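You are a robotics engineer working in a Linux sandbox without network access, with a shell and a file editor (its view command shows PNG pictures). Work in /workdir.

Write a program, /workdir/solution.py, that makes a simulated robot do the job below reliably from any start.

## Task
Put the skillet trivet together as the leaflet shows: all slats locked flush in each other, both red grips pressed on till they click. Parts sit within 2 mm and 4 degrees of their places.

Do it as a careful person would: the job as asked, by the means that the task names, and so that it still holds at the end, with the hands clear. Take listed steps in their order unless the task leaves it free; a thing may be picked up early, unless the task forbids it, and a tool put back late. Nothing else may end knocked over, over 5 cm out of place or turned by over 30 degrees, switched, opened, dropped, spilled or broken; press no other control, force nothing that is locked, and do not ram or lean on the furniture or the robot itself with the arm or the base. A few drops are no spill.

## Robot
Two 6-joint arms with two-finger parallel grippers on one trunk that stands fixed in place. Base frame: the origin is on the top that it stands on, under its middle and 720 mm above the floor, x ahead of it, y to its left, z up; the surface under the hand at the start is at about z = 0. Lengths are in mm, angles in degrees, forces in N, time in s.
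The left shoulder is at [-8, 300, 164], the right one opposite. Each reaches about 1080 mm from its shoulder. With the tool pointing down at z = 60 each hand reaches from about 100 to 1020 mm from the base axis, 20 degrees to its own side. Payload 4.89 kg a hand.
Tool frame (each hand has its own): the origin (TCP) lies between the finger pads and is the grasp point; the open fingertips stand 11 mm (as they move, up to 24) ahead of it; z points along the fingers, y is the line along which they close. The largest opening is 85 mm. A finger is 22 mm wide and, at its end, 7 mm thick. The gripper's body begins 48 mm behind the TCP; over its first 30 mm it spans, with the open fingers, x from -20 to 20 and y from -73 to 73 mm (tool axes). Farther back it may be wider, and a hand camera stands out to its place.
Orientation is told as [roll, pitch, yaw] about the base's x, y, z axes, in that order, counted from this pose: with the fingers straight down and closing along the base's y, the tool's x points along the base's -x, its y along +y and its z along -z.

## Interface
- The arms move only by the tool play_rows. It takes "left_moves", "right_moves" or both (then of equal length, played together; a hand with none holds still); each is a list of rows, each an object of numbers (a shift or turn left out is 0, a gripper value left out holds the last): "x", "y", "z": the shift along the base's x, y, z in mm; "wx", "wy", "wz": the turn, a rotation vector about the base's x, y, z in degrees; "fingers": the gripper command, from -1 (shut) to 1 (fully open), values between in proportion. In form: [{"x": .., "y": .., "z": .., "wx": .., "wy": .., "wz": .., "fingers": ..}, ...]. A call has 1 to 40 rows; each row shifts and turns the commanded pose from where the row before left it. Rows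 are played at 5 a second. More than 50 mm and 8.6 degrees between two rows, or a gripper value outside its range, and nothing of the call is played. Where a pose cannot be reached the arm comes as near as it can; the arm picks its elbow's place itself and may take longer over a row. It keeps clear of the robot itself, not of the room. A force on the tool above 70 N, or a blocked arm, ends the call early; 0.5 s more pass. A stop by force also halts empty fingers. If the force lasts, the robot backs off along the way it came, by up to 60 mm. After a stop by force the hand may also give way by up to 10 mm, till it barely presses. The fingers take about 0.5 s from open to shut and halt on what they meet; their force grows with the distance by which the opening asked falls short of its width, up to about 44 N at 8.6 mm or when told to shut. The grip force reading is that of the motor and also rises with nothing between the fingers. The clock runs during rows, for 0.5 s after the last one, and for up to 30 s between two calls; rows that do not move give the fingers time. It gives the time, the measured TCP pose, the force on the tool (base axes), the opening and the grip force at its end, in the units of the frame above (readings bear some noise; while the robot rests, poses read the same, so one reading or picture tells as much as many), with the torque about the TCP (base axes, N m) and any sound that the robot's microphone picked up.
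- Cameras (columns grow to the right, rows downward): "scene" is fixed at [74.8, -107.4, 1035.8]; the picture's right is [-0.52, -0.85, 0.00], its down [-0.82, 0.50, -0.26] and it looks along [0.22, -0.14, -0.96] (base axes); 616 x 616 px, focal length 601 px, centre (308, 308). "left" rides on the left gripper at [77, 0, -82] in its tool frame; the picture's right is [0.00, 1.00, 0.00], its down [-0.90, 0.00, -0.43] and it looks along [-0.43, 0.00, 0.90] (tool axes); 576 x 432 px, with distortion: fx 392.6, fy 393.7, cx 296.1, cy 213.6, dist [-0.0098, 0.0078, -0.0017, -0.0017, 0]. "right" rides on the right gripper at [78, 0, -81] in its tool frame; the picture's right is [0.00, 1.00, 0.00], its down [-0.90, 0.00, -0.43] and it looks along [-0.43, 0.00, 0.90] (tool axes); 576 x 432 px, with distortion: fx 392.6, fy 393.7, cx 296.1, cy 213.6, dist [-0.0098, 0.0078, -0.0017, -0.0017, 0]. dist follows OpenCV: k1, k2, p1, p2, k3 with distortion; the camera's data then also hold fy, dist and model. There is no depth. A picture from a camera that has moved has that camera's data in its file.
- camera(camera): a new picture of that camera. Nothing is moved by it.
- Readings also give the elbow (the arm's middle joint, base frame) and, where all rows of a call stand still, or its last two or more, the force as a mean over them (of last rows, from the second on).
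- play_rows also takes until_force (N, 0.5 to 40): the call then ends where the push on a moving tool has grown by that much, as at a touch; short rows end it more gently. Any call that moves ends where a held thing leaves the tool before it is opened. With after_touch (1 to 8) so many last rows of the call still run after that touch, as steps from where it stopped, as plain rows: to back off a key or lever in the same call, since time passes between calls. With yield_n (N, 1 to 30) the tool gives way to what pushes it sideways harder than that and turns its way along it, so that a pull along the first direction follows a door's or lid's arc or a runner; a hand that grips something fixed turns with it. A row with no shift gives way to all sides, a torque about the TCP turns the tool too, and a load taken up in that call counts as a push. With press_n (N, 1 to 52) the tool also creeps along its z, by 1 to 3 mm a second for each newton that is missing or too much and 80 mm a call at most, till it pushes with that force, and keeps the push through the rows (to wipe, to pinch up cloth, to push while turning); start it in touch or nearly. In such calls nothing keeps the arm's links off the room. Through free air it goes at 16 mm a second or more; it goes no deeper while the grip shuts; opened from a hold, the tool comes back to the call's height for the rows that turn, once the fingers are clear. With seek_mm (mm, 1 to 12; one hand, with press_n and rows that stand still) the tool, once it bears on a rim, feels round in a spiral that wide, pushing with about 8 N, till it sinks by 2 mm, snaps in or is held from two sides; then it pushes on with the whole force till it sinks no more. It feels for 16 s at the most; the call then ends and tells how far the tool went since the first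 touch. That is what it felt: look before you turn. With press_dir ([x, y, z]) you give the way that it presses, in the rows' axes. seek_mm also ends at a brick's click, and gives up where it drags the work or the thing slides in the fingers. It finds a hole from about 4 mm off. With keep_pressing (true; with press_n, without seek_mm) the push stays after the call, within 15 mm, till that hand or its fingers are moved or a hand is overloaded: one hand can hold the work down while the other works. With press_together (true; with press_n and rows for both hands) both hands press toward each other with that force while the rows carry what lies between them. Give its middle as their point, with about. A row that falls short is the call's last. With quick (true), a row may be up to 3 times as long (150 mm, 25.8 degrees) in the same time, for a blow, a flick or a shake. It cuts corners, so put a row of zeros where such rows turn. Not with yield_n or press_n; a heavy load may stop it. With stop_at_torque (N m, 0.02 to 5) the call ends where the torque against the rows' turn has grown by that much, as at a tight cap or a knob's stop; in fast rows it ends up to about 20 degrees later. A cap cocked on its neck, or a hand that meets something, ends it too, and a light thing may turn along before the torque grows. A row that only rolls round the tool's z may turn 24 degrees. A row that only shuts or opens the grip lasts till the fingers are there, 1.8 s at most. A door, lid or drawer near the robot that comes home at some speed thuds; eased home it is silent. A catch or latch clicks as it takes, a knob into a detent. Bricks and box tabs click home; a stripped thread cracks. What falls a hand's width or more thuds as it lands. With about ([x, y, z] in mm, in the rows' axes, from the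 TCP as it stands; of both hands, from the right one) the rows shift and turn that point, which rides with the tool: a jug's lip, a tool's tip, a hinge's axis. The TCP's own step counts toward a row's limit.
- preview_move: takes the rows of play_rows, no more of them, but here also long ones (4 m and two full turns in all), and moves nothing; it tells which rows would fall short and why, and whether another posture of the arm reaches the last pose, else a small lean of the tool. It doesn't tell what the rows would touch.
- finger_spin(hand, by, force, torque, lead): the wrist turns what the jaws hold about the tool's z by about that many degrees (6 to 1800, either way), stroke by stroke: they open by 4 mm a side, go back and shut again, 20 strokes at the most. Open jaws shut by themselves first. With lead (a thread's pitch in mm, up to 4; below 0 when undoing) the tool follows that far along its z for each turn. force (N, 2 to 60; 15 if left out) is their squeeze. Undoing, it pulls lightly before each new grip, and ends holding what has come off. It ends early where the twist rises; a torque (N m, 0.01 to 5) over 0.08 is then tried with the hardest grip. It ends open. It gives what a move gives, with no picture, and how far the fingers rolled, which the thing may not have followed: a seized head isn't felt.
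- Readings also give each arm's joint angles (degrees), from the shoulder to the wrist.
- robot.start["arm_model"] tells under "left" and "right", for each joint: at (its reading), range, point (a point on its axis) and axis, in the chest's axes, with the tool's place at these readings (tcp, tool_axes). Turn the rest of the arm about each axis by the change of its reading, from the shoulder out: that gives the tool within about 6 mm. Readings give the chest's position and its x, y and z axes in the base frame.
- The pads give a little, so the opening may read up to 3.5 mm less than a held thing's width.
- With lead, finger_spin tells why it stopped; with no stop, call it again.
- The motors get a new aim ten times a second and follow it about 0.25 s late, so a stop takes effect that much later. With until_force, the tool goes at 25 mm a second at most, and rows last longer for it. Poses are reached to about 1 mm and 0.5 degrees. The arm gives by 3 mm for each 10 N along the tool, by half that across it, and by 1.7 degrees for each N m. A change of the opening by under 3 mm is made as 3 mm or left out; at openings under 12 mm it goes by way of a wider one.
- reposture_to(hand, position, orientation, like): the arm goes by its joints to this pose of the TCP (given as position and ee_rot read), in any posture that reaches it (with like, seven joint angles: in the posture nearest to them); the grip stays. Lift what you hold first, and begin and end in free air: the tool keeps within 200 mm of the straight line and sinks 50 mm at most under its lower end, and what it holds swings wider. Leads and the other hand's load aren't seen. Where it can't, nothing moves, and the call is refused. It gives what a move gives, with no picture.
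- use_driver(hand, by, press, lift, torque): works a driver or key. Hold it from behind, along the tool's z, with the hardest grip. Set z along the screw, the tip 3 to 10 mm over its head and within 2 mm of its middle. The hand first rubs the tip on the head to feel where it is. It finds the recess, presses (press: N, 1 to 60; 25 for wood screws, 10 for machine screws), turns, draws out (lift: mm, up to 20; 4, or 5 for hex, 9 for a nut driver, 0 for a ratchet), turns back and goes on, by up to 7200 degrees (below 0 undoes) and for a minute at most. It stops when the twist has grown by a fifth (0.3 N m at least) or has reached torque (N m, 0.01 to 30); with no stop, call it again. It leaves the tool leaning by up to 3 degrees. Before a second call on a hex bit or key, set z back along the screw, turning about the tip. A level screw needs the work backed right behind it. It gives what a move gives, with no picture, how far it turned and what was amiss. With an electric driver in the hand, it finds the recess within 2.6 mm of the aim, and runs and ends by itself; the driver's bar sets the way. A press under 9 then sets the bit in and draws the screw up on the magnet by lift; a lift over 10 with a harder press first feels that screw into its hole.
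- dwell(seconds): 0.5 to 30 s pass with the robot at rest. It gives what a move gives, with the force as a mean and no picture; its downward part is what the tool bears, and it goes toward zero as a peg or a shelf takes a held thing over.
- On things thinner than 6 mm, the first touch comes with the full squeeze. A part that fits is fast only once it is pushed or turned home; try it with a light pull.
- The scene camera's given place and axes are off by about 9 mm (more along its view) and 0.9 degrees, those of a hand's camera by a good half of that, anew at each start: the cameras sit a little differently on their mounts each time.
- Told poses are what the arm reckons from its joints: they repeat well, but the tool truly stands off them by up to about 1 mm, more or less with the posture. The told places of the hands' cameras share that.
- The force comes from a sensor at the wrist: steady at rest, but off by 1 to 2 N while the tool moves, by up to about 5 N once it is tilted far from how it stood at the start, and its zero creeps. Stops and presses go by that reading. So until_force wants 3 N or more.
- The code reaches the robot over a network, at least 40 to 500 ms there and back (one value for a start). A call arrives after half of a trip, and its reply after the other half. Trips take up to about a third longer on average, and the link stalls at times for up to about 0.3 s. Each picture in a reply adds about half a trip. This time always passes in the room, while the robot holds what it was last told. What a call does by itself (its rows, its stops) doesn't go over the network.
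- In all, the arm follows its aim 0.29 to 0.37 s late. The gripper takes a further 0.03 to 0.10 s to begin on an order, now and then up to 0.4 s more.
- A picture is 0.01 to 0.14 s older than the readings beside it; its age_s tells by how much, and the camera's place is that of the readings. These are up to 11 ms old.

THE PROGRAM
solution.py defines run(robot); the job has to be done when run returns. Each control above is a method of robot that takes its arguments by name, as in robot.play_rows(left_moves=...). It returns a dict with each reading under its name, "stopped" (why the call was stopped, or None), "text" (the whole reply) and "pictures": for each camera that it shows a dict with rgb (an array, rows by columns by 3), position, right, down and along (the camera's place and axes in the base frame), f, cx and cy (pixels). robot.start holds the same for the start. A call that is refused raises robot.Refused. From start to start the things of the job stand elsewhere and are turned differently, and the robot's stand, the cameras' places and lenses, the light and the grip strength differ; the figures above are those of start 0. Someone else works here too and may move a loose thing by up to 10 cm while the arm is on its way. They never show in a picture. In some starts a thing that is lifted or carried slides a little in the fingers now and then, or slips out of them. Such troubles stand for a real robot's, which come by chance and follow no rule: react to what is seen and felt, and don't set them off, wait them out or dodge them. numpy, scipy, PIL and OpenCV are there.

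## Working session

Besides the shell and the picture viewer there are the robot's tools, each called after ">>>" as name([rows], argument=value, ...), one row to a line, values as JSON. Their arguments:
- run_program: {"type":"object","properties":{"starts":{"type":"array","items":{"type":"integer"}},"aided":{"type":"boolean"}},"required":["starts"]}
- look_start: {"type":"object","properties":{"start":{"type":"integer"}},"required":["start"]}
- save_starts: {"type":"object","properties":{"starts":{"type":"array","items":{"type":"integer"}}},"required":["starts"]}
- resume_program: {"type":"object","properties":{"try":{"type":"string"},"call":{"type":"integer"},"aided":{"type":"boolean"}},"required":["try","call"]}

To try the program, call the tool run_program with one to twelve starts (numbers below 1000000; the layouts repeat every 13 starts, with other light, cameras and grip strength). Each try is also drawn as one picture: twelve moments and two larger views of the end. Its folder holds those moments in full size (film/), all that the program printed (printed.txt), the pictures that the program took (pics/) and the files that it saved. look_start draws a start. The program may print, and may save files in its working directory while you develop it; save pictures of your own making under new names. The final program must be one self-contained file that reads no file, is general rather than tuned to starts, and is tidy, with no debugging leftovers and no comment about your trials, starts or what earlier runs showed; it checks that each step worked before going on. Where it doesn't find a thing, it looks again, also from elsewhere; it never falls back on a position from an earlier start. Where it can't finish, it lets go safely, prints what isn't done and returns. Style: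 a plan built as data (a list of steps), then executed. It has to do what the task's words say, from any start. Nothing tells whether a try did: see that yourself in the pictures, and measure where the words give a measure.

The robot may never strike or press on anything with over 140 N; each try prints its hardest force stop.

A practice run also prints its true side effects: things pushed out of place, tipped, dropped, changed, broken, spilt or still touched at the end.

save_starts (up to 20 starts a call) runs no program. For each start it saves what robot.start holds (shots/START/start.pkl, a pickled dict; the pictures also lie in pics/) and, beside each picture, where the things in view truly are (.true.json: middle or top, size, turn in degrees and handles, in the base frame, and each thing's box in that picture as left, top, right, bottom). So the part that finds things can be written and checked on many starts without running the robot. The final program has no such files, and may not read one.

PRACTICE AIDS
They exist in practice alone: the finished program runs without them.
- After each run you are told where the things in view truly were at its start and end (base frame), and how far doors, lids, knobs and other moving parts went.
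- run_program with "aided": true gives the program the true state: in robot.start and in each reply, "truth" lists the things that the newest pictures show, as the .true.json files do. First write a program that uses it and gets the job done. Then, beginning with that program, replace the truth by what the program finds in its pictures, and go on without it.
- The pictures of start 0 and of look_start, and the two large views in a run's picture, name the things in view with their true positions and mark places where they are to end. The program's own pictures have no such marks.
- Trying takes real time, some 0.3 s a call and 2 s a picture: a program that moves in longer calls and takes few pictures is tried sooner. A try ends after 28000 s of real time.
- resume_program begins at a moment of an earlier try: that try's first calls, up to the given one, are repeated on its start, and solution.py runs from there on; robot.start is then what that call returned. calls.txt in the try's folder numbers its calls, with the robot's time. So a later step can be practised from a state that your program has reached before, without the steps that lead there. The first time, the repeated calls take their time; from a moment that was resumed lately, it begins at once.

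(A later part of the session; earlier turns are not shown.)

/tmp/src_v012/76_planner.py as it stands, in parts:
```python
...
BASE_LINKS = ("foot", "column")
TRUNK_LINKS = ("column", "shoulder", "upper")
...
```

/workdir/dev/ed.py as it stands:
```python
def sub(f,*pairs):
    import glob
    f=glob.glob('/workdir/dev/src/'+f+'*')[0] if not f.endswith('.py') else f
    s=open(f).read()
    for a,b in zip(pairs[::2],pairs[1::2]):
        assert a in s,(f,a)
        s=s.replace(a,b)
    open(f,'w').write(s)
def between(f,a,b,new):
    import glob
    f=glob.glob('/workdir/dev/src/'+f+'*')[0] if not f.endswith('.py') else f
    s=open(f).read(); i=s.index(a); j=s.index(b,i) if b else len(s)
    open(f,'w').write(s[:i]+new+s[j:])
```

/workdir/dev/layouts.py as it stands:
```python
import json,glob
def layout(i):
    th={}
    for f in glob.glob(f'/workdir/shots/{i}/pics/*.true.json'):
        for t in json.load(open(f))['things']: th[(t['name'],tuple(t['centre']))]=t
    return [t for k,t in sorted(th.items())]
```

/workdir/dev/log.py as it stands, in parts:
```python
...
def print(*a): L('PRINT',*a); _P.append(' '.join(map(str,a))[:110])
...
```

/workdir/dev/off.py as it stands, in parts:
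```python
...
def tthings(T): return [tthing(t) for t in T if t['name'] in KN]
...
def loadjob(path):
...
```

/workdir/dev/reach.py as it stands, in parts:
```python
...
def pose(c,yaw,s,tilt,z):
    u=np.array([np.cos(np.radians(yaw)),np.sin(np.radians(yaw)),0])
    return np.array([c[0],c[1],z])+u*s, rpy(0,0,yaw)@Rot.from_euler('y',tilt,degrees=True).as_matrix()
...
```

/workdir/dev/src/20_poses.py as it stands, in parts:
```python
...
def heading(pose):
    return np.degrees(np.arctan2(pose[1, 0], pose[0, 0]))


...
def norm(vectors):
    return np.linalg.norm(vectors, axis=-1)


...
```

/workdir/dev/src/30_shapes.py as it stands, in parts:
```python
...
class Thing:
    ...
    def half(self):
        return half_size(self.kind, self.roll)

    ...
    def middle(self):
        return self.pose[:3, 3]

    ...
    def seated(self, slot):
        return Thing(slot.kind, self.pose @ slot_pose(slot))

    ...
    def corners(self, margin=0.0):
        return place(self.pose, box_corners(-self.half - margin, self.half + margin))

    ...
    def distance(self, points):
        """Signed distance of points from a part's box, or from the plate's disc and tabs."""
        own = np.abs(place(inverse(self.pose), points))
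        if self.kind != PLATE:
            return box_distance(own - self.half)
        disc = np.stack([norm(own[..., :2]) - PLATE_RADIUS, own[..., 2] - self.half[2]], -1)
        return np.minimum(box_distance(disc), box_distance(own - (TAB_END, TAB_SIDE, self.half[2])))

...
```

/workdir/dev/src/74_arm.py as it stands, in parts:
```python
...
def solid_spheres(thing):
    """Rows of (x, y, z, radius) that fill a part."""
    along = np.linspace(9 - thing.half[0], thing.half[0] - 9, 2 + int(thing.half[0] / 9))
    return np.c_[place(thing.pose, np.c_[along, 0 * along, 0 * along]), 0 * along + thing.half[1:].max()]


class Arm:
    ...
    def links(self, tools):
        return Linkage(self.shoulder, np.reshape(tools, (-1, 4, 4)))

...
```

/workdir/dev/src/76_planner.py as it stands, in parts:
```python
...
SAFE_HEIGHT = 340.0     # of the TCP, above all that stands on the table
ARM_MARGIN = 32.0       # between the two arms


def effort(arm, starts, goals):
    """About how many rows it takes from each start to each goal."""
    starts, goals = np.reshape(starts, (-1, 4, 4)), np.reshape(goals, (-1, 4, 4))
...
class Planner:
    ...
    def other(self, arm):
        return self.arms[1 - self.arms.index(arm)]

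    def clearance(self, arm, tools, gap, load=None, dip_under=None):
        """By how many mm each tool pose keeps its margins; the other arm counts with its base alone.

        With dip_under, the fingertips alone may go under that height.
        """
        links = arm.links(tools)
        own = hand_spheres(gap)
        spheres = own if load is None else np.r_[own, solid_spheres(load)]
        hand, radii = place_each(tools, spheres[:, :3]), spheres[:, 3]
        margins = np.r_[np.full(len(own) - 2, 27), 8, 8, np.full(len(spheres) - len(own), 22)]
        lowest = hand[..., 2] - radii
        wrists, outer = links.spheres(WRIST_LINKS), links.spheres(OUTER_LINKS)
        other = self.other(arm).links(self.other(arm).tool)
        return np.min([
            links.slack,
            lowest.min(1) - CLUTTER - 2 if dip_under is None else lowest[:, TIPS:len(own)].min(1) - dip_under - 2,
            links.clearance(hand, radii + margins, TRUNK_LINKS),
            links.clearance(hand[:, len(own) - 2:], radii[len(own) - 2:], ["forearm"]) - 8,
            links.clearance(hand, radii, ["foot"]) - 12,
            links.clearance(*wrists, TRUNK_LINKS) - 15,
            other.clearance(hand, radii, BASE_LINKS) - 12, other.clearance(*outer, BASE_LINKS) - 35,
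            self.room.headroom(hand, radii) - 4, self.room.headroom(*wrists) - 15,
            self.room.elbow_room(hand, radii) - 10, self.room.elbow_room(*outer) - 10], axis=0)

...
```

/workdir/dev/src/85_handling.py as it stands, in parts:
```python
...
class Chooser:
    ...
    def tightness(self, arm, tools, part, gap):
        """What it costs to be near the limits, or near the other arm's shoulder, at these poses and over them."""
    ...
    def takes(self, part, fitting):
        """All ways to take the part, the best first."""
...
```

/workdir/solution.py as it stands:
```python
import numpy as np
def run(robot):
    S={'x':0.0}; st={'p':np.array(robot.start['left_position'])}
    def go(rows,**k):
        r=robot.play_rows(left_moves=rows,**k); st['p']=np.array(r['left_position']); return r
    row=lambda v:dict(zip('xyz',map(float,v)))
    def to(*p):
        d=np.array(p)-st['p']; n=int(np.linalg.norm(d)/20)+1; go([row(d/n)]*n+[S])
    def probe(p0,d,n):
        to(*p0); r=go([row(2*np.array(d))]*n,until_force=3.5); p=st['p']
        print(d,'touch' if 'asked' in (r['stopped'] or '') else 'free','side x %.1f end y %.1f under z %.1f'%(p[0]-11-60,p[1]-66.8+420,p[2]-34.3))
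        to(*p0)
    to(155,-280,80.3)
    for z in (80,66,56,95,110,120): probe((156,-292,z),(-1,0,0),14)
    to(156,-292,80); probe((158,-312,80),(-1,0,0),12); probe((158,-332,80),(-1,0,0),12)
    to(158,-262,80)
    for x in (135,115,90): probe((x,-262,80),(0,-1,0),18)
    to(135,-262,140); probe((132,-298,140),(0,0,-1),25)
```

```bash
cd /workdir/dev; cat log.py inject.py; cat mocks.sh lg.sh; ls; cat mock.py
```

```text
# ---- dev logging (not part of the final program)
import sys,pickle,time,os
np.set_printoptions(precision=2,suppress=True,linewidth=200)
_L=open('log.txt','w',buffering=1); _t0=time.time(); _S={'n':0,'calls':0,'clock':0,'truth':None,'shots':[]}
import builtins
_print=builtins.print
def L(*a): _print(f"[{_S['calls']}|{_S['clock']:.0f}]",*a,file=_L)
def st(T): return np.r_[T[:3,3],tool_angles(T)].round(1).tolist()
def nm(t): return ''.join(w[0] for w in t.kind.name.split())+('' if t.roll==0 else f'/{t.roll}')+f"({t.middle[0]:.1f},{t.middle[1]:.1f},{t.middle[2]:.1f})@{heading(t.pose):.1f}"
class Spy:
    def __init__(s,r): s.r=r; s.start=r.start; s.Refused=r.Refused
    def __getattr__(s,name):
        def f(**kw):
            rep=_S['hook'](s.r,name,kw) if _S.get('hook') else getattr(s.r,name)(**kw); _S['calls']+=1
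            if rep.get('clock'): _S['clock']=rep['clock']
            if rep.get('truth'): _S['truth']=rep['truth']
            if name=='preview_move':
                if 'fall short' in rep['text']: L('PREVIEW',rep['text'][:200])
            elif name!='camera':
                h='left' if 'left_moves' in kw else 'right'; rows=kw.get(h+'_moves',[])
                ex=[l for l in rep['text'].split('\n') if l.startswith('heard')]
                L(' ',h[0],len(rows),{k:v for k,v in kw.items() if not k.endswith('moves')} or '',rep[h+'_position'],rep[h+'_ee_rot'],'F',rep[h+'_ft_force'],'gap',rep[h+'_finger_gap'],(rep['stopped'] or '')[:110],ex or '')
            return rep
        return f
def wrap(cls,name,after):
    f=getattr(cls,name)
    def g(*a,**k):
        t=time.process_time(); r=f(*a,**k); after(r,time.process_time()-t,*a,**k); return r
    setattr(cls,name,g)
def terr(t):
    best=None
    for q in _S['truth'] or []:
        n={'trivet plate':'plate','trivet grip':'red grip'}.get(q['name'],q['name'])
        if n==t.kind.name:
            e=np.r_[t.middle[:2]-q['centre'][:2],wrapped(heading(t.pose)-q['yaw']-(90 if t.kind==GRIP else 0),180)]
            if best is None or norm(e[:2])<norm(best[:2]): best=e
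    return '' if best is None else f'err{best.round(1).tolist()}'
def _shot(r,dt,s,arm,tool=None):
    if tool is None:
        r.n=_S['n']; _S['n']+=1; L('SHOT',r.n,arm.hand,st(r.tool))
        d=dict(vars(r)); d['picture']=dict(r.picture); d['picture']['rgb']=cv2.imencode('.png',np.asarray(r.picture['rgb']))[1]
        d.update(correction=s.tracker.correction(arm.hand),tint=s.tints[arm.hand],truth=_S['truth'],things=[(t.kind.name,t.pose,t.roll,[SLOTS.index(k) for k in t.filled]) for t in s.things],load=arm.load and (arm.load.kind.name,arm.load.pose,arm.load.roll))
        pickle.dump(d,open(f'shot{r.n:03d}.pkl','wb'))
wrap(Scene,'shoot',_shot)
wrap(Scene,'watch_plate',lambda r,dt,s,v,*a:L('   plate',r and f'{r.in_view:.2f} {r.support:.2f} {nm(s.plate)} {terr(s.plate)}','known' if s.plate_known else 'UNKNOWN',s.tracker.correction(v.hand),s.tracker.mount_spread(v.hand).max().round(2)))
wrap(Scene,'watch_parts',lambda r,dt,s,v,*a:L('   parts',len(r),'of',len(s.parts),'hints',len(s.hints),f'{dt:.1f}s'))
wrap(Scene,'add',lambda r,dt,s,p,*a:L('   +',nm(p),terr(p)))
wrap(Scene,'lose',lambda r,dt,s,p:L('   -',nm(p),'lost',len(s.lost)))
wrap(Planner,'route',lambda r,dt,s,arm,goal,round_other:(r is None or len(r)>2 or dt>.5) and L('  route',arm.hand,st(goal),None if r is None else len(r),round_other,f'{dt:.1f}s'))
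wrap(Planner,'park',lambda r,dt,s,arm,*a:L('  park',arm.hand,r,f'{dt:.1f}s'))
_P=[]
def print(*a): L('PRINT',*a); _P.append(' '.join(map(str,a))[:110])
wrap(Handler,'pick',lambda r,dt,s,ways:L('NO PICK',len(ways)) if r is None else L('PICKED',r.arm.hand,nm(r.part),f'cost {r.cost:.1f}','grasp',st(r.grasp),'open',r.opening))
wrap(Job,'aim',lambda r,dt,s,arm,slot:L('AIM',SLOTS.index(slot),st(r),'now',st(arm.tool)))
wrap(Job,'press',lambda r,dt,s,slot:L('PRESS',r and r.hand,s.readings['snapped']))
def _seated(r,dt,s,view,slot):
    part=Thing(slot.kind,s.seen(view,s.plate)@slot_pose(slot)); f=fit(view,part,(1.5,1.0,0.4,0.3,0.3,0.7))
    L('CHECK',SLOTS.index(slot),bool(r),f'{f.in_view:.2f} {f.support:.2f} ends {f.ends_found},{f.ends_missing}',pose_twist(inverse(part.pose)@f.thing.pose))
wrap(Scene,'shows_seated',_seated)
for _n in 'set_down hand_over turn_over rescue clear_away looks_free recover'.split():
    wrap(Handler,_n,lambda r,dt,s,*a,_n=_n,**k:L(_n.upper(),r if isinstance(r,(bool,np.bool_)) else '',f'{dt:.1f}s'))
_locate=locate
def locate(views,lost,*a):
    t=time.process_time(); r=_locate(views,lost,*a); L('LOCATE',len(views),nm(lost),'->',r and (nm(r),round(np.degrees(np.arcsin(r.pose[2,0])),1),terr(r)),f'{time.process_time()-t:.1f}s'); return r
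wrap(Chooser,'staging',lambda r,dt,s,p,t:L('STAGING',nm(p),[(w.arm.hand,round(w.cost),nm(w.target)) for w in r[:2]],f'{dt:.1f}s'))
_run=run
_attempt=attempt
def attempt(job,step,refused):
    L('STEP',step.name); _S['step']=step.name; ok=_attempt(job,step,refused)
    return ok
wrap(Job,'__init__',lambda r,dt,s,robot:_S.update(job=s))
def dump(name):
    j=_S['job']; room=j.scene.room; rd={k:v for k,v in j.arms[0].readings.items()}
    pickle.dump(dict(height=room.height,outline=room.outline,things=[(t.kind.name,t.pose,t.roll,[SLOTS.index(k) for k in t.filled]) for t in j.scene.things],readings=rd,mounts=[a.mount for a in j.arms],state=j.scene.tracker.state[:12]),open(name,'wb'))
wrap(Survey,'find_parts',lambda r,dt,s:(dump('survey.pkl'),L('SURVEY done',len(s.scene.parts))))
def run(robot):
    try: _run(Spy(robot))
    finally: dump('end.pkl'); _print(len(_P)-1,'troubles;',_P[-2:],_S['n'],'shots; real',round(time.time()-_t0),'cpu',round(time.process_time()))
# ---- dev only: drops a carried part on purpose, to try the recovery
def _hook(r,name,kw):
    h='left' if 'left_moves' in kw else 'right'; rows=kw.get(h+'_moves',[]); j=_S['job']; arm=j.arms[HANDS.index(h)]
    mode=_S.get('armed')
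    if name!='play_rows' or not mode or arm.load is None or len(rows)<6 or len(kw)>1: return getattr(r,name)(**kw)
    path=arm.held(arm.tool)[0].middle+np.cumsum([[q.get(a,0) for a in 'xyz'] for q in rows],0); d=norm((path-j.plate.middle)[:,:2])
    k=np.flatnonzero(d<mode)
    if not len(k): return r.play_rows(**kw)
    k=max(min(k[0]-1,len(rows)-4),1); rows=[dict(q) for q in rows[:k+3]]; rows[k]['fingers']=0.2; rows+=[{'x':0.},{'x':0.},{'z':40.},{'x':0.},{'fingers':-1.},{'x':0.},{'x':0.}]
    _S['armed']=None; L('INJECTED DROP',nm(arm.held(arm.tool)[0])); rep=r.play_rows(**{h+'_moves':rows[:40]}); rep['stopped']='stopped: the held thing left the tool'; return rep
_S['hook']=_hook
_aim=Job.aim
def aim(s,arm,slot):
    _S['armed']=INJECT.pop(SLOTS.index(slot),None)
    try: return _aim(s,arm,slot)
    finally: _S['armed']=None
Job.aim=aim
INJECT={1:90,3:600,5:90,7:110,9:600,11:90,12:600}
#!/bin/bash
# mocks.sh "layouts" opts...
L="$1"; shift
echo $L | tr ' ' '\n' | xargs -P2 -I{} sh -c "timeout 280 python3 /workdir/dev/mock.py {} $* > /tmp/mock{}.out 2>&1"
for i in $L; do tail -n 40 /tmp/mock$i.out | cut -c1-130 | uniq -c | sed 's/^ *//' | grep -v "put together" | tail -${T:-6}; done
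#!/bin/bash
# lg.sh run from to : log lines of calls from..to
awk -F'[][|]' -v a=$2 -v b=$3 '$2>=a && $2<=b' /workdir/runs/$1*/log.txt | sed 's/: the force on the tool changed by as much as was asked.*/ TOUCH/; s/known \[.*//; s/\.0\([],]\)/\1/g; s/, /,/g; s/{.until_force.: \([0-9]*\)}/uf\1/' | cut -c1-${W:-150}
base.py
build.py
crop.py
e1.py
e2.py
e3.py
e4.py
e5.py
ed.py
geo1.py
hm.py
inject.py
kin.py
layouts.py
lg.sh
log.py
mock.py
mocks.sh
mont.py
off.py
ortho_scene.py
reach.py
src
why.py
x.npy
x_survey.py
"""mock.py layout [seed] [move=p] [slip=p]: crude kinematic stand-in with flat rendering, for logic tests only"""
import sys,os,glob,pickle,json
os.environ['OMP_NUM_THREADS']=os.environ['OPENBLAS_NUM_THREADS']='1'
exec(open('/workdir/dev/off.py').read())
LAY=int(sys.argv[1]); OPT=dict(a.split('=') for a in sys.argv[2:]); SEED=int(OPT.get('seed',0)); rng=np.random.default_rng(SEED*13+LAY)
os.makedirs(f'/tmp/mock{LAY}',exist_ok=True); os.chdir(f'/tmp/mock{LAY}')
for f in glob.glob('shot*'): os.remove(f)
exec(compile(open('/workdir/dev/log.py').read(),'log.py','exec'))
EXTRA={3:[(SHORT_DARK,145,-550,-107)],5:[(SHORT_DARK,103,-601,-137),(SHORT_PALE,190,-583,-93)],7:[(LONG_DARK,63,-156,92)]}
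FACES=[(0,1,3,2),(4,5,7,6),(0,1,5,4),(2,3,7,6),(0,2,6,4),(1,3,7,5)]
COL={'pale':(200,165,105),'dark':(105,68,55),'red':(165,45,45)}
def boxes(t):
    h=np.array(t.kind.size)/2; P=t.pose@turn('x',t.roll)
    if t.kind==GRIP: return [place(P,box_corners(-h+.7,h-.7))]
    s=1 if t.kind.colour=='pale' else -1
    return [place(P,box_corners((a,-6,min(0,-11*s)),(b,6,max(0,-11*s)))) for a,b in zip(np.linspace(-h[0],h[0],9)[:-1],np.linspace(-h[0],h[0],9)[1:])]+[place(P,box_corners((a,-6,min(0,11*s)),(b,6,max(0,11*s)))) for a,b in teeth(t.kind)]
class Mock:
    class Refused(Exception): pass
    def __init__(s):
        s.start=pickle.load(open(f'/workdir/shots/{LAY}/start.pkl','rb')); T=layout(LAY)
        s.things=tthings(T)+[Thing(k,level_pose(x,y,11,a)) for k,x,y,a in EXTRA.get(LAY,[])]
        s.plate=[t for t in s.things if t.kind==PLATE][0]; s.parts=[t for t in s.things if t is not s.plate]; c=s.plate.middle
        lf=[t for t in T if t['name']=='leaflet']; lx,ly=lf[0]['centre'][:2] if lf else (c[0]+315,c[1]+30)
        s.leaf=np.array([(lx-118,ly-205,0),(lx-118,ly+205,0),(lx+12,ly+205,265),(lx+12,ly-205,265),(lx+118,ly-205,0),(lx+118,ly+205,0)])
        s.ymin=-790 if c[1]<-200 else -560
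        s.tool={h:tool_of(s.start,h) for h in HANDS}; s.gap={h:85. for h in HANDS}; s.held={}; s.clock=0; s.seated={}; s.moved=0
        s.mount={h:inverse(s.tool[h])@camera_pose(s.start['pictures'][h]) for h in HANDS}
        s.delta={h:rng.normal(size=6)*[3,3,3,.4,.4,.4] for h in HANDS}
    def reply(s,stopped=None,text=''):
        r=dict(stopped=stopped,text=text,clock=round(s.clock,1),pictures={})
        for h in HANDS: r.update({h+'_position':s.tool[h][:3,3].round(1).tolist(),h+'_ee_rot':tool_angles(s.tool[h]).round(1).tolist(),h+'_finger_gap':s.gap[h],h+'_ft_force':[0,0,0]})
        return r
    def preview_move(s,**k): return dict(text='ok')
    def camera(s,camera):
        h=camera; told=s.tool[h]@s.mount[h]; pic=dict(s.start['pictures'][h]); pic.update(position=told[:3,3],right=told[:3,0],down=told[:3,1],along=told[:3,2],dist=np.zeros(5))
        cam=told@twist_pose(s.delta[h]); eye=cam[:3,3]; im=np.zeros((864,1152,3),'u1'); im[:]=(120,108,85)
        def poly(P,col):
            Q=place(inverse(cam),np.array(P,float)); R=[]
            for a,b in zip(Q,np.roll(Q,-1,0)):
                if a[2]>20: R.append(a)
                if (a[2]>20)!=(b[2]>20): R.append(a+(b-a)*(20-a[2])/(b[2]-a[2]))
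            if len(R)>2:
                R=np.array(R); px=(R[:,:2]/R[:,2:]*[pic['f'],pic['fy']]+[pic['cx'],pic['cy']]+.25)*2
                cv2.fillPoly(im,[(np.clip(px,-2e4,2e4)*16).round().astype('i4')],[int(v) for v in col],cv2.LINE_8,4)
        poly([(-70,s.ymin,0),(760,s.ymin,0),(760,900,0),(-70,900,0)],(112,140,165))
        a=np.radians(np.arange(0,360,3))
        for z in (-4,0,3.6):
            poly(place(s.plate.pose,np.c_[130*np.cos(a),130*np.sin(a),0*a+z]),(72,68,66))
            poly(place(s.plate.pose,np.array([(-157.5,-43.7,z),(-120,-49,z),(120,-49,z),(157.5,-43.7,z),(157.5,43.7,z),(120,49,z),(-120,49,z),(-157.5,43.7,z)])),(72,68,66))
        B=[(b,COL[t.kind.colour]) for t in s.parts for b in boxes(t)]
        F=[]
        for b,col in B:
            m=b.mean(0)
            for f in FACES:
                q=b[list(f)]; n=unit(q.mean(0)-m)
                if n@(eye-q[0])>0: F.append((round(q[:,2].mean()),-norm(q.mean(0)-eye),q,np.array(col)*(.55+.45*max(n[2],0))*(.6 if col==COL['pale'] and n[2]>.9 and norm(q[0]-q[1])+norm(q[1]-q[2])<40 and abs(norm(b[0]-b[4])-21.6)>1 and abs(norm(b[0]-b[4])-16.8)>.2 and abs(norm(b[0]-b[4])-14.8)>.2 else 1)))
        for _,_,q,col in sorted(F,key=lambda f:f[:2]): poly(q,col)
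        for f in ((4,5,2,3),(0,3,4),(1,2,5),(0,1,2,3)): poly(s.leaf[list(f)],(200,192,180))
        for b in finger_boxes(s.gap[h]):
            b=place(s.tool[h],b)
            if len(b)==8:
                for f in FACES: poly(b[list(f)],(50,50,52))
        im=cv2.GaussianBlur(cv2.resize(im,(576,432),interpolation=cv2.INTER_AREA),(0,0),.6)
        pic['rgb']=np.clip(im+rng.normal(0,1.5,im.shape),0,255).astype('u1')
        tr=[dict(name=t.kind.name,centre=t.middle,yaw=heading(t.pose)-(90 if t.kind==GRIP else 0)) for t in s.things]
        return dict(pictures={h:pic},truth=tr,text='')
    def drop(s,h,slip=False):
        t,_=s.held.pop(h)
        for k in SLOTS:
            q=s.plate.pose@slot_pose(k)
            if not slip and k.kind==t.kind and t.roll==0 and norm((q-t.pose)[:2,3])<1.8 and abs(wrapped(heading(q)-heading(t.pose),180))<1 and t.middle[2]<35: t.pose=q; s.seated[t]=k; return
        up=(t.pose@turn('x',t.roll))[2,:3]; t.roll=0 if up[2]>.7 else 180 if up[2]<-.7 else 90
        if slip and t.kind!=GRIP: t.roll=int(rng.choice([0,90,90]))
        t.pose=level_pose(*t.middle[:2],t.half[2],heading(t.pose)+(180 if up[1]<-.7 else 0))
        P=t.top()*(1,1,0); t.pose[2,3]+=max([0,8*(s.plate.distance(P).min()<0)]+[u.corners()[:,2].max() for u in s.parts if u is not t and u.distance(P+u.middle*(0,0,1)).min()<6]); L('MOCK put down',nm(t))
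    def meddle(s,h):
        near=[t for t in s.things if norm(t.middle-s.tool[h][:3,3])<150 and t not in s.seated and t not in [v[0] for v in s.held.values()]]
        if not near or s.moved>=3 or rng.random()>float(OPT.get('move',0)): return
        t=near[rng.integers(len(near))]; old=t.pose
        for _ in range(30):
            d=unit(rng.normal(size=2))*rng.uniform(30,100); t.pose=shift(*d)@old@turn('z',rng.normal()*10)
            P=lambda u:np.r_[u.top(),place(u.pose,rim_edges().points)] if u.kind==PLATE else u.top()
            if all(cdist(P(t)[:,:2],P(u)[:,:2]).min()>22 for u in s.things if u is not t and u not in s.seated) and cdist(P(t)[:,:2],[SH['left'][:2],SH['right'][:2],(0,0)]).min()>95 and P(t)[:,0].max()<s.leaf[0,0]-10 and P(t)[:,1].min()>s.ymin and P(t)[:,0].min()>-60:
                s.moved+=1; L('MOCK moved',nm(t))
                for u,k in s.seated.items(): u.pose=s.plate.pose@slot_pose(k)
                return
        t.pose=old
    def play_rows(s,until_force=None,**k):
        h='left' if 'left_moves' in k else 'right'; rows=k[h+'_moves']; assert 0<len(rows)<=40; s.clock+=.8
        for i,r in enumerate(rows):
            d=np.array([r.get(a,0) for a in('x','y','z','wx','wy','wz')],float); s.clock+=.2
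            if norm(d[:3])>50 or norm(d[3:])>8.6: raise s.Refused(f'row too long {d}')
            T=s.tool[h].copy(); T[:3,3]+=d[:3]; T[:3,:3]=twist_pose(d)[:3,:3]@T[:3,:3]; s.tool[h]=T
            if Linkage(SH[h],T[None]).slack[0]<-4: L('MOCK LIMIT',h,Linkage(SH[h],T[None]).angles)
            if until_force and 'z' in r:
                if h in s.held: t=s.held[h][0].at(T@s.held[h][1]); gap=t.corners()[:,2].min()-(8 if s.plate.distance(t.middle*(1,1,0))<1 else 0)
                else:
                    tip=place(T,np.array([0,0,finger_reach(s.gap[h])])); gap=lowest_tip(T,s.gap[h])-max([0]+[t.corners()[:,2].max() for t in s.parts if s.gap[h]<5 and t.distance(np.r_[tip[:2],t.middle[2]])<8])
                if gap<0:
                    T[2,3]-=gap
                    if h in s.held: s.held[h][0].pose=T@s.held[h][1]
                    return s.reply('stopped: the force on the tool changed by as much as was asked','heard: snap')
            if h in s.held:
                s.held[h][0].pose=T@s.held[h][1]
                if norm(d[:2])>10 and rng.random()<float(OPT.get('slip',0)): s.drop(h,True); s.gap[h]=0; return s.reply('stopped: the held thing left the tool')
            if 'fingers' in r:
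                g=(r['fingers']+1)*42.5
                if h in s.held and g>s.gap[h]:
                    t=s.held[h][0]
                    if any(o!=h and v[0] is t for o,v in s.held.items()): s.held.pop(h)
                    else: s.drop(h)
                if h not in s.held and g<s.gap[h]:
                    for t in s.parts:
                        if t.distance(place(T,np.array([[0,y,finger_reach(12)-z] for y in(-5,0,5) for z in (2,6)]))).min()<0:
                            rel=inverse(T)@t.pose; rel=rel@turn('x',wrapped(np.degrees(np.arctan2(rel[1,2],rel[1,1])),90)); w=abs(rel[1,:3])@t.half*2; rel[1,3]=0; s.held[h]=(t,rel); g=round(w); s.seated.pop(t,None); break
                if h not in s.held or g>s.gap[h] or g>0: s.gap[h]=g
        if not until_force: s.meddle(h)
        return s.reply()
m=Mock(); run(m); _print('RESULT',LAY,'seated',len(s:=m.seated),'clock',round(m.clock),'moved',m.moved)
```

```bash
cd /workdir; ls runs | tail -40; ls runs/016*; cat runs/016*/printed.txt | head -60; ls /tmp/*.py | tail -30; cat dev/off.py
```

```text
006_start4
007_start0
007_start11
007_start2
007_start3
007_start5
007_start9
008_start0
009_start4
010_start4
010_start7
011_start4
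011_start7
012_start0
012_start1
012_start10
012_start11
012_start12
012_start2
012_start3
012_start5
012_start6
012_start7
012_start8
012_start9
013_start0
013_start11
013_start12
013_start3
013_start4
013_start5
013_start6
013_start7
013_start8
013_start9
014_start9
015_start9
016_start9
017_start8
018_start8
calls.txt
film
film.png
pics
printed.txt
solution.py
low0 [312.6, -307.8, 55.6] [0.1, -1.3, -0.1] 11.9 2s  
low1.1 [312.1, -307.3, 56.0] [0.6, -4.1, 1.6] 11.9 2s  
low2.2 [312.2, -305.2, 62.9] [-0.3, -0.4, 0.8] 11.9 2s stopped in row 7 (left hand): TOUCH; the comm 
 seek [313.0, -307.4, 53.9] [-0.1, -0.6, 1.2] 11.9 5s stopped in row 2 (left hand): it sank and bears again, or is held from two sides; the commanded pose is now the measured one [([271.0, -359.0, 10.0], 0), ([278.0, -308.0, 33.0], 1)]
low-2.2 [312.4, -308.8, 55.9] [-0.1, 4.8, 1.7] 11.9 2s  
low-4.4 [312.2, -312.8, 62.8] [0.6, -0.5, 0.8] 11.9 2s stopped in row 6 (left hand): TOUCH; the comm 
 seek [311.4, -308.2, 53.7] [-0.1, -0.1, 0.7] 11.9 9s stopped in row 2 (left hand): it sank and bears again, or is held from two sides; the commanded pose is now the measured one [([271.0, -359.0, 10.0], 0), ([277.0, -309.0, 32.0], 0)]
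clock: 526.8
left_position: [311.4, -308.2, 53.7]
left_ee_rot: [-0.1, -0.7, 179.5]
left_ft_force: [-0.1, -0.1, 0.7]
left_mean force: [-0.61, -0.23, 7.05]
left_ft_torque: [0.02, -0.04, 0.0]
left_finger_gap: 11.9
left_gripper_force: 36.7
left_joint angles: [60.7, 45.7, 0.0, 69.1, 114.3, 89.4, -119.7]
left_elbow: [203.0, 151.1, 461.0]
right_position: [355.9, -368.3, 500.1]
right_ee_rot: [0.1, 0.0, 17
low [311.7, -307.1, 55.7] [0.5, -2.8, 0.6] 11.9 2s  
open [311.6, -307.1, 55.6] [0.0, -0.5, -0.3] 18.9 2s  [([271.0, -359.0, 10.0], 0), ([277.0, -308.0, 30.0], 0)]
shut [311.6, -307.3, 58.6] [-0.3, -0.5, -0.2] 11.9 2s  [([271.0, -359.0, 10.0], 0), ([277.0, -308.0, 30.0], 0)]
slide [305.7, -307.6, 53.3] [0.1, -1.1, 0.5] 11.9 2s  [([271.0, -359.0, 10.0], 0), ([271.0, -308.0, 25.0], 0)]
low [305.8, -307.6, 53.3] [-0.2, -0.7, 0.4] 11.9 1s  [([271.0, -359.0, 10.0], 0), ([271.0, -308.0, 25.0], 0)]
low2.5,0 [308.5, -308.0, 58.6] [-1.9, 2.7, 10.3] 11.9 2s  
 seek [306.8, -308.0, 47.6] [-0.4, -0.3, 1.0] 11.9 5s stopped in row 2 (left hand): it sank and bears again, or is held from two sides; the commanded pose is now the measured one [([271.0, -359.0, 10.0], 0), ([272.0, -308.0, 19.0], 0)]
low0,2.2 [306.7, -305.0, 58.4] [-1.9, 2.4, 10.7] 11.9 2s  
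 seek [305.8, -306.9, 47.4] [0.1, -0.9, 0.9] 11.9 5s stopped in row 2 (left hand): it sank and bears again, or is held from two sides; the commanded pose is now the measured one [([271.0, -359.0, 10.0], 0), ([271.0, -308.0, 19.0], 0)]
low-3.3,0 [302.4, -307.5, 58.0] [-1.1, 2.4, 9.9] 11.9 2s  
 seek [305.8, -306.3, 46.7] [-0.2, -1.0, 1.5] 11.9 6s stopped in row 2 (left hand): it sank and bears again, or is held from two sides; the commanded pose is now the measured one [([271.0, -359.0, 10.0], 0), ([271.0, -308.0, 19.0], 0)]
open [305.8, -306.3, 46.7] [-0.2, -0.6, 0.0] 22.0 2s  [([271.0, -359.0, 10.0], 0), ([271.0, -308.0, 19.0], 0)]
/tmp/e.py
/tmp/e1.py
/tmp/e2.py
/tmp/e3.py
/tmp/lay.py
/tmp/rect.py
/tmp/rect2.py
/tmp/t.py
/tmp/t1.py
/tmp/t2.py
/tmp/t3.py
/tmp/t4.py
/tmp/why.py
# offline helpers: exec this
import sys,glob,pickle,time,json
for _f in sorted(glob.glob('/workdir/dev/src/*.py')): exec(compile(open(_f).read(),_f,'exec'))
np.set_printoptions(precision=2,suppress=True,linewidth=170)
SH={'left':np.array([60,420,164.]),'right':np.array([60,-420,164.])}
def tool_of(last,h): return shift(*last[h+'_position'])@turn('xyz',last[h+'_ee_rot'])@FINGERS_DOWN
def shot(run,n):
    d=pickle.load(open(glob.glob((run if run[0]=='/' else f'/workdir/runs/{run}*')+f'/shot{n:03d}.pkl')[0],'rb')); d['picture']['rgb']=cv2.imdecode(d['picture']['rgb'],-1)
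    s=Shot.__new__(Shot); s.__dict__.update(d)
    s.things=[Thing(KN[k],p,r,[SLOTS[i] for i in f]) for k,p,r,f in d['things']]
    s.load=d['load'] and Thing(KN[d['load'][0]],d['load'][1],d['load'][2]); return s
def sview(s,corr=None,margin=6):
    v=View(s,s.correction if corr is None else corr,margin); v.develop(s.tint); return v
def mkview(pic,h,last,delta=np.zeros(6),tint=None,margin=5):
    rd=dict(last); arms=[Arm.__new__(Arm) for _ in range(2)]
    for a,k in zip(arms,(h,'left' if h=='right' else 'right')): a.hand=k; a.readings=rd; a.shoulder=SH[k]; a.load=None
    arms[0].mount=inverse(arms[0].tool)@camera_pose(pic)
    v=View(Shot(*arms,pic),delta,margin); v.develop(tint); return v
def heightmap(height,outline,things=()):
    im=cv2.applyColorMap((height/270*255).astype('u1'),cv2.COLORMAP_JET); im=cv2.resize(im,None,fx=3,fy=3,interpolation=cv2.INTER_NEAREST)
    px=lambda p:(((p[:,:2]-ROOM_LOW[:2])/CELL+.5)*3)[:,::-1].round().astype('i4')
    cv2.polylines(im,[px(outline)],True,(255,255,255))
    for t in things: cv2.polylines(im,[cv2.convexHull(px(t.corners()))],True,(0,255,0) if t.kind.colour=='pale' else (255,255,0))
    return np.ascontiguousarray(im[::-1,::-1])
KN={k.name:k for k in PART_KINDS}; KN['plate']=PLATE; KN['trivet grip']=GRIP; KN['trivet plate']=PLATE
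def tthing(t):
    k=KN[t['name']]; c=t['centre']
    return Thing(k,level_pose(c[0],c[1],4 if k==PLATE else c[2],t['yaw']+(90 if k==GRIP else 0)))
def tthings(T): return [tthing(t) for t in T if t['name'] in KN]
def draw(v,things=(),sc=1,mask=True,gamma=.7,col=(0,255,0)):
    im=((v.rgb[...,::-1]/255.)**gamma*255).astype('u1'); im=cv2.resize(im,None,fx=sc,fy=sc,interpolation=cv2.INTER_CUBIC)
    if mask:
        cs,_=cv2.findContours((v.clear<.5).astype('u1'),cv2.RETR_LIST,cv2.CHAIN_APPROX_NONE); cv2.drawContours(im,[(c*sc).astype('i4') for c in cs],-1,(255,0,255))
    for t in things:
        p=Probe(v,t,[]); 
        if not len(p.pixels): continue
        o,f=p.residuals(1.5)
        for q,ok in zip((p.pixels+.5)*sc-.5,f&(abs(o)<1.2+.4*p.scale+1.5*p.slack)): cv2.circle(im,(int(round(q[0])),int(round(q[1]))),0 if sc==1 else 1,col if ok else (0,0,255),-1)
    return im
def mont(ims,cols,out='/tmp/a.png'):
    ims=list(ims)
    while len(ims)%cols: ims.append(np.zeros_like(ims[0]))
    cv2.imwrite(out,np.vstack([np.hstack(ims[i:i+cols]) for i in range(0,len(ims),cols)]))
def oldlog(run):
    for e in pickle.load(open(f'/workdir/runs/{run}/log.pkl','rb')):
        if e[1]!='scene': yield e[0],e[1],e[2]['pictures'][e[1]],e[3],e[2].get('truth',[])
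exec(open('/workdir/dev/layouts.py').read())
def allpics():
    for i in range(13):
        s=pickle.load(open(f'/workdir/shots/{i}/start.pkl','rb'))
        for h in('left','right'): yield f's{i}{h[0]}',h,s['pictures'][h],s,tthings(layout(i))
    for r in (0,2,3,5,9,11):
        for k,(n,h,pic,last,T) in enumerate(oldlog(f'007_start{r}')): yield f'r{r}.{k}{h[0]}',h,pic,last,tthings(T)

def loadjob(path):
    S=pickle.load(open(glob.glob(path)[0],'rb'))
    class R: start=S['readings']
    j=Job(R); room=j.scene.room; room.height=S['height']; room.widen(S['outline']); room.measure()
    for a,m in zip(j.arms,S['mounts']): a.mount=m
    for k,p,r,f in S['things']:
        if k=='plate': j.plate.pose=p; j.plate.filled[:]=[SLOTS[i] for i in f]; j.scene.tracker.put(j.plate)
        else: j.scene.add(Thing(KN[k],p,r))
    return j
def terms(planner,*a,**k):
    import inspect,textwrap
    src=open('/workdir/dev/src/76_planner.py').read(); src=textwrap.dedent(src[src.index('    def clearance'):src.index('    @staticmethod\n    def apart')]).replace('np.min([','np.array([').replace('], axis=0)','])')
    g=dict(globals()); exec(src,g); return g['clearance'](planner,*a,**k).T
TERMS='slack floor trunk cam-forearm foot wrist-trunk otherbase otherbase2 head headwrist wall wall2'.split()
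def tr(run,ns,name):
    for n in ns:
        s=shot(run,n); print(n,[(t['centre'],t['yaw'],t['tilt'],t['foot_top_z']) for t in s.truth or [] if name in t['name'] or 'plate' in t['name']])
```

```bash
cd /workdir; sed -n '/^def run(robot)/,$p' runs/016_start9/solution.py | tail -70; cat dev/layouts.py; python3 - <<'E'
exec(open('/workdir/dev/off.py').read())
for i in range(13):
    T=tthings(layout(i)); p=[t for t in T if t.kind==PLATE][0]
    d=[]
    for k in SLOTS:
        s=p.seated(k); c=s.corners()
        d.append(norm(c[:,:2]-[60,-420]).min())
    print(i,p.middle[:2],round(heading(p.pose)),'plate-base',round(p.distance(np.array([[60,-420,4.]]))[0]),'slot corner',np.round(d[-2:]),'mast',round(p.distance(np.array([[0,0,4.]]))[0]), 'parts near base',sorted(round(t.distance(np.array([[60,-420,10.]]))[0]) for t in T if t.kind!=PLATE)[:3])
E
```

```text
def run(robot):
    S={'x':0.0}; P={'p':np.array(robot.start['left_position']),'t':robot.start['clock']}
    def go(tag,rows,pic=False,**k):
        r=robot.play_rows(left_moves=rows,**k); P['p']=np.array(r['left_position'])
        T=robot.camera(camera='scene')['truth'] if pic else []
        if tag: print(tag,r['left_position'],r['left_ft_force'],r['left_finger_gap'],f"{r['clock']-P['t']:.0f}s",(r['stopped'] or '').replace('the force on the tool changed by as much as was asked','TOUCH')[:170 if 'seek_mm' in k else 45],[(t['centre'],t['tilt']) for t in T if 'long dark' in t['name'] and abs(t['centre'][1]+308)<30 and abs(t['centre'][0]-272)<30 or 'plate' in t['name']] or '')
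        P['t']=r['clock']; return r
    def to(x,y,z):
        for q in ([P['p'][0],P['p'][1],z+9],[x+4,y+4,z+9],[x,y,z]): go('',[dict(zip('xyz',map(float,np.array(q)-P['p']))),S])
    def lower(tag,z,F=14,**k):
        d=z-P['p'][2]; n=int(np.ceil(abs(d)/2.5)); return go(tag,[{'z':float(d/n)}]*n,until_force=F,**k)
    f=lambda g:[{'fingers':2*g/85-1},S,S]
    D=[0,0,-1]
    for dy in (0,1.1,2.2,-2.2,-4.4):
        to(312.3,-307.7+dy,70); lower(f'low{dy}',55.2)
        if P['p'][2]>60: r=go(' seek',[S,S],True,press_n=10,seek_mm=4,press_dir=D)
    print(r['text'][:400])
    to(312.3,-306.8,70); lower('low',55.2)
    if P['p'][2]>60: r=go(' seek',[S,S],True,press_n=10,seek_mm=4,press_dir=D)
    go('open',f(19),True); go('',[{'z':float(59.2-P['p'][2])},S]); go('shut',f(0),True)
    go('slide',[{'x':-1.5}]*4+[S]*3,True,press_n=6,press_dir=D); lower('low',53,12,pic=True)
    for dx,dy in ((2.5,0),(0,2.2),(-3.3,0)):
        go('',[{'z':8.},S]); to(306.3+dx,-307.7+dy,72); lower(f'low{dx},{dy}',53,14)
        if P['p'][2]>56.5: r=go(' seek',[S,S],True,press_n=10,seek_mm=4,press_dir=D)
    go('open',f(22),True)
import json,glob
def layout(i):
    th={}
    for f in glob.glob(f'/workdir/shots/{i}/pics/*.true.json'):
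        for t in json.load(open(f))['things']: th[(t['name'],tuple(t['centre']))]=t
    return [t for k,t in sorted(th.items())]
0 [ 311. -295.] 11 plate-base 115 slot corner [121. 404.] mast 299 parts near base [133, 158, 174]
1 [ 303. -297.] -89 plate-base 142 slot corner [324. 206.] mast 288 parts near base [162, 176, 183]
2 [ 332. -107.] -93 plate-base 267 slot corner [507. 276.] mast 219 parts near base [122, 208, 254]
3 [ 317. -310.] -90 plate-base 150 slot corner [325. 218.] mast 308 parts near base [90, 191, 231]
4 [267. -60.] -90 plate-base 256 slot corner [520. 265.] mast 144 parts near base [124, 167, 207]
5 [ 346. -309.] -93 plate-base 177 slot corner [352. 240.] mast 334 parts near base [151, 203, 251]
6 [ 317. -310.] -90 plate-base 150 slot corner [325. 218.] mast 308 parts near base [119, 157, 159]
7 [ 312. -115.] -91 plate-base 249 slot corner [487. 259.] mast 203 parts near base [144, 190, 246]
8 [ 287. -320.] -1 plate-base 87 slot corner [ 96. 363.] mast 298 parts near base [139, 191, 223]
9 [ 271. -359.] -90 plate-base 90 slot corner [258. 185.] mast 299 parts near base [109, 132, 150]
10 [ 342. -112.] -92 plate-base 274 slot corner [506. 283.] mast 230 parts near base [133, 151, 187]
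11 [ 333. -120.] -88 plate-base 269 slot corner [487. 279.] mast 224 parts near base [132, 173, 197]
12 [ 327. -109.] -87 plate-base 272 slot corner [493. 282.] mast 215 parts near base [90, 130, 214]
```

```bash
cd /workdir; cp -r dev/src /tmp/src_v013; grep -h "PRINT" runs/012*/log.txt runs/013*/log.txt | sed 's/^\[[^]]*\] PRINT //; s/seat part [0-9]*, //' | cut -c1-110 | sort | uniq -c | sort -rn | head -40; grep -h PREVIEW runs/013*/log.txt | sed 's/^\[[^]]*\] //; s/[0-9.-]\+/N/g' | cut -c1-200 | sort | uniq -c | sort -rn | head; ls runs/01[23]*/survey.pkl | wc -l
```

```text
     18 a red grip: the slot is out of this arm's reach
     14 The trivet is put together.
      8 a long dark slat: no long dark slat is to be seen
      7 a long dark slat: the fingers didn't get hold of the long dark slat
      6 a short dark slat: no short dark slat is to be seen
      5 a short pale slat: the fingers met something beside the short pale slat
      5 a short pale slat: no arm can bring a short pale slat to its place
      5 a red grip: the plate can't be seen from over its slot
      5 a long pale slat: no long pale slat is to be seen
      5 a long dark slat: the long dark slat slipped out of the left hand
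      4 a short dark slat: the short dark slat doesn't sit well in the fingers
      4 a long pale slat: the long pale slat slipped out of the left hand
      3 a short pale slat: the short pale slat slipped out of the left hand
      3 a long dark slat: the long dark slat isn't where it lay
      3 a long dark slat: the long dark slat doesn't sit well in the fingers
      3 a long dark slat: the long dark slat didn't go into its slot
      3 a long dark slat: stopped in row 3 (left hand): the held thing left the tool; the commanded pose is now the me
      2 a short pale slat: the slot is out of this arm's reach
      2 a short pale slat: the short pale slat isn't where it lay
      2 a short dark slat: the short dark slat isn't flush in its slot
      2 a long pale slat: the long pale slat didn't go into its slot
      2 a long pale slat: the fingers met something beside the long pale slat
      2 a long dark slat: the long dark slat slipped out of the right hand
      2 SKIPPED a red grip
      2 Not done: a long dark slat; seat part 8, a long dark slat; seat part 9, a long dark slat; seat part 10, a long
      1 a short dark slat: the short dark slat isn't where it lay
      1 a short dark slat: the fingers can't get at the fallen short dark slat
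      1 a red grip: the red grip slipped out of the left hand
      1 a red grip: the red grip didn't go into its slot
      1 a long pale slat: the long pale slat isn't where it lay
      1 a long pale slat: stopped in row 1 (left hand): the force on the tool passed its limit at 70 N (the readings a
      1 a long dark slat: the long dark slat isn't flush in its slot
      1 a long dark slat: stopped in row 2 (right hand): the held thing left the tool; the commanded pose is now the m
      1 a long dark slat: stopped in row 2 (left hand): the held thing left the tool; the commanded pose is now the me
      1 SKIPPED a short pale slat
      1 SKIPPED a long pale slat
      1 Not done: a short pale slat; seat part 6, a short pale slat; seat part 7, a long dark slat; seat part 8, a lon
      1 Not done: a short dark slat; seat part 13, a red grip; seat part 14, a red grip; look the trivet over
      1 Not done: a red grip; seat part 14, a red grip; look the trivet over
      1 Not done: a red grip
      7 PREVIEW left hand would fall short: row N (row N: the arm would meet the other arm; short by N mm and N degrees; no clear posture reaches the last pose from here; it does with the tool turned by [N, N
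      6 PREVIEW left hand would fall short: row N, N (row N: the arm would meet the robot's body; short by N mm and N degrees; no clear posture reaches the last pose from here)
      6 PREVIEW left hand would fall short: row N (row N: the arm would meet the other arm; short by N mm and N degrees; no clear posture reaches the last pose from here; it does with the tool turned by [N, 
      3 PREVIEW left hand would fall short: row N, N, N, N (row N: the arm would meet the other arm; short by N mm and N degrees; another posture of the arm reaches the last pose)
      3 PREVIEW left hand would fall short: row N, N, N (row N: the arm would meet the other arm; short by N mm and N degrees; another posture of the arm reaches the last pose)
      2 PREVIEW right hand would fall short: row N, N, N, N, N (row N: the arm would meet the other arm; short by N mm and N degrees; another posture of the arm reaches the last pose)
      2 PREVIEW right hand would fall short: row N (row N: the arm would meet the other arm; short by N mm and N degrees; no clear posture reaches the last pose from here; it does with the tool turned by [N, 
      2 PREVIEW left hand would fall short: row N, N, N, N, N, N, N (row N: the arm would meet the other arm; short by N mm and N degrees; no clear posture reaches the last pose from here; it does with th
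      2 PREVIEW left hand would fall short: row N, N, N, N, N, N, N (row N: the arm would meet the other arm; short by N mm and N degrees; another posture of the arm reaches the last pose)
      2 PREVIEW left hand would fall short: row N, N, N, N, N (row N: the arm would meet the other arm; short by N mm and N degrees; another posture of the arm reaches the last pose)
22
```

```bash
cd /workdir; cat > /tmp/e.py <<'E'
exec(open('/workdir/dev/ed.py').read())
# ---- planner margins
sub('76','''ARM_MARGIN = 32.0       # between the two arms
''','''ARM_MARGIN = 32.0       # between the two arms
TRUNK_MARGINS = (27, 8, 22)     # that the gripper, its camera and its load keep to their own arm
FOOT_MARGINS = (31, 26, 25)     # to the foot of either arm
COLUMN_MARGINS = (20, 12, 12)   # to the other arm's column
''',
'''        margins = np.r_[np.full(len(own) - 2, 27), 8, 8, np.full(len(spheres) - len(own), 22)]
''','''        counts = (len(own) - 2, 2, len(spheres) - len(own))
''',
'''            links.clearance(hand, radii + margins, TRUNK_LINKS),
''','''            links.clearance(hand, radii + np.repeat(TRUNK_MARGINS, counts), TRUNK_LINKS),
''',
'''            links.clearance(hand, radii, ["foot"]) - 12,
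''','''            *(base.clearance(hand, radii + np.repeat(FOOT_MARGINS, counts), ["foot"]) for base in (links, other)),
''',
'''            other.clearance(hand, radii, BASE_LINKS) - 12, other.clearance(*outer, BASE_LINKS) - 35,
''','''            other.clearance(hand, radii + np.repeat(COLUMN_MARGINS, counts), ["column"]),
            other.clearance(*outer, BASE_LINKS) - 35,
''')
sub('/workdir/dev/off.py',"TERMS='slack floor trunk cam-forearm foot wrist-trunk otherbase otherbase2","TERMS='slack floor trunk cam-forearm foot otherfoot wrist-trunk othercol otherbase2")
E
python3 /tmp/e.py; cat > /tmp/t1.py <<'E'
import os; os.environ['OMP_NUM_THREADS']='1'
exec(open('/workdir/dev/off.py').read())
def access(j,target):
    ch=j.chooser; out=[]
    sp=solid_spheres(target)
    foot=min(a.links(a.tool).clearance(sp[None,:,:3],sp[:,3],['foot'])[0] for a in j.arms)
    for arm in j.arms:
        holds,_,costs=ch.holds(arm,target,True); tools=(target.pose@FLIPS[:,None]@holds).reshape(-1,4,4)
        out.append(int(np.isfinite(ch.tightness(arm,tools,target,round(2*target.half[1]+14))).sum()))
    return f'{out[0]}+{out[1]}'+(f'(foot {foot:.0f})' if foot<40 else '')
for i in range(13):
    f=(glob.glob(f'/workdir/runs/013_start{i}/survey.pkl')+glob.glob(f'/workdir/runs/012_start{i}/survey.pkl'))[0]
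    j=loadjob(f)
    print(i,'slots',' '.join(access(j,j.plate.seated(k)) for k in SLOTS))
    r=[]
    for p in j.scene.parts:
        n=len(j.chooser.takes(p,True))
        if n<6: r.append((p.kind.name,p.middle[:2].round().tolist(),n,len(j.chooser.takes(p,False))))
    print('   hard',r)
E
python3 /tmp/t1.py
```

```text
0 slots 16+9 18+9 20+3 20+3 20+11 20+6 19+3 19+9 19+20 19+20 19+0 20+20 2+0 11+19
   hard [('short pale slat', [69.0, -559.0], 0, 18), ('long dark slat', [221.0, -624.0], 3, 37), ('short pale slat', [154.0, 16.0], 5, 92), ('long dark slat', [79.0, -157.0], 0, 62)]
1 slots 19+3 19+6 19+20 19+20 20+0 19+20 18+3 18+2 17+2 14+6 20+15 18+8 20+20 12+9
   hard [('short pale slat', [103.0, -630.0], 3, 26), ('long pale slat', [69.0, -167.0], 3, 98), ('long dark slat', [237.0, -597.0], 5, 54)]
2 slots 20+20 20+20 20+19 20+17 20+20 20+16 19+17 19+19 19+19 19+19 20+18 20+20 20+5 20+20
   hard [('red grip', [522.0, -418.0], 4, 71), ('long dark slat', [191.0, -431.0], 0, 23)]
3 slots 19+3 19+8 19+20 17+20 20+0 9+20 15+3 16+3 17+3 15+8 17+13 15+11 20+20 8+11
   hard [('short dark slat', [145.0, -550.0], 0, 26)]
4 slots 20+12 20+13 20+15 20+17 20+8 20+20 20+20 20+20 20+13 20+9 20+20 20+3 18+20 20+0
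   hard [('red grip', [493.0, 292.0], 2, 74)]
5 slots 17+20 18+20 19+20 19+11 17+20 20+7 17+8 18+5 18+6 18+7 19+12 20+18 8+12 20+20
   hard [('short dark slat', [103.0, -601.0], 0, 16), ('short pale slat', [190.0, -583.0], 1, 39), ('long dark slat', [234.0, -632.0], 4, 52)]
6 slots 19+3 19+8 19+20 18+20 20+0 19+20 18+3 17+3 16+3 15+9 20+13 18+11 20+20 8+11
   hard [('red grip', [486.0, -133.0], 0, 62), ('short dark slat', [52.0, -571.0], 0, 1), ('short pale slat', [162.0, -625.0], 2, 16), ('long pale slat', [250.0, -613.0], 4, 52), ('short pale slat', [97.0, -200.0], 1, 53)]
7 slots 20+15 20+13 20+10 20+8 20+20 20+4 19+6 19+10 19+12 19+19 20+3 20+20 20+1 20+20
   hard [('short dark slat', [107.0, 14.0], 3, 149), ('short pale slat', [209.0, -396.0], 3, 71)]
8 slots 14+7 16+2 19+1 19+3 17+8 20+9 19+2 19+3 18+12 18+20 18+0 19+20 4+0(foot 22) 0+20
   hard [('long dark slat', [240.0, -603.0], 4, 27), ('short pale slat', [125.0, -587.0], 1, 58), ('long dark slat', [552.0, -532.0], 2, 46), ('short dark slat', [97.0, 51.0], 1, 120)]
9 slots 17+0 17+2 17+5 17+20 6+0(foot 39) 16+20 16+1 13+4 11+3(foot 36) 10+3(foot 28) 19+3 10+6 20+13 0+8
   hard [('long pale slat', [227.0, -657.0], 5, 71), ('red grip', [501.0, -606.0], 0, 34), ('long dark slat', [168.0, -640.0], 3, 47), ('short dark slat', [-23.0, -609.0], 2, 10), ('long pale slat', [11.0, -211.0], 2, 45)]
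10 slots 20+20 20+20 20+17 20+15 20+20 20+12 18+12 18+16 18+18 17+17 20+13 19+19 20+5 20+20
   hard [('red grip', [546.0, -417.0], 2, 51), ('short dark slat', [540.0, 194.0], 4, 101), ('short pale slat', [199.0, -444.0], 0, 32)]
11 slots 20+8 20+12 20+15 20+18 20+4 20+20 17+17 17+12 17+10 17+6 20+20 19+2 20+20 20+2
   hard [('short dark slat', [517.0, -430.0], 1, 48), ('short pale slat', [199.0, -428.0], 0, 37)]
12 slots 20+8 20+12 20+15 20+19 20+5 20+20 19+19 19+14 19+12 19+8 20+20 20+4 20+20 20+2
   hard [('long dark slat', [-172.0, -252.0], 5, 25)]
```

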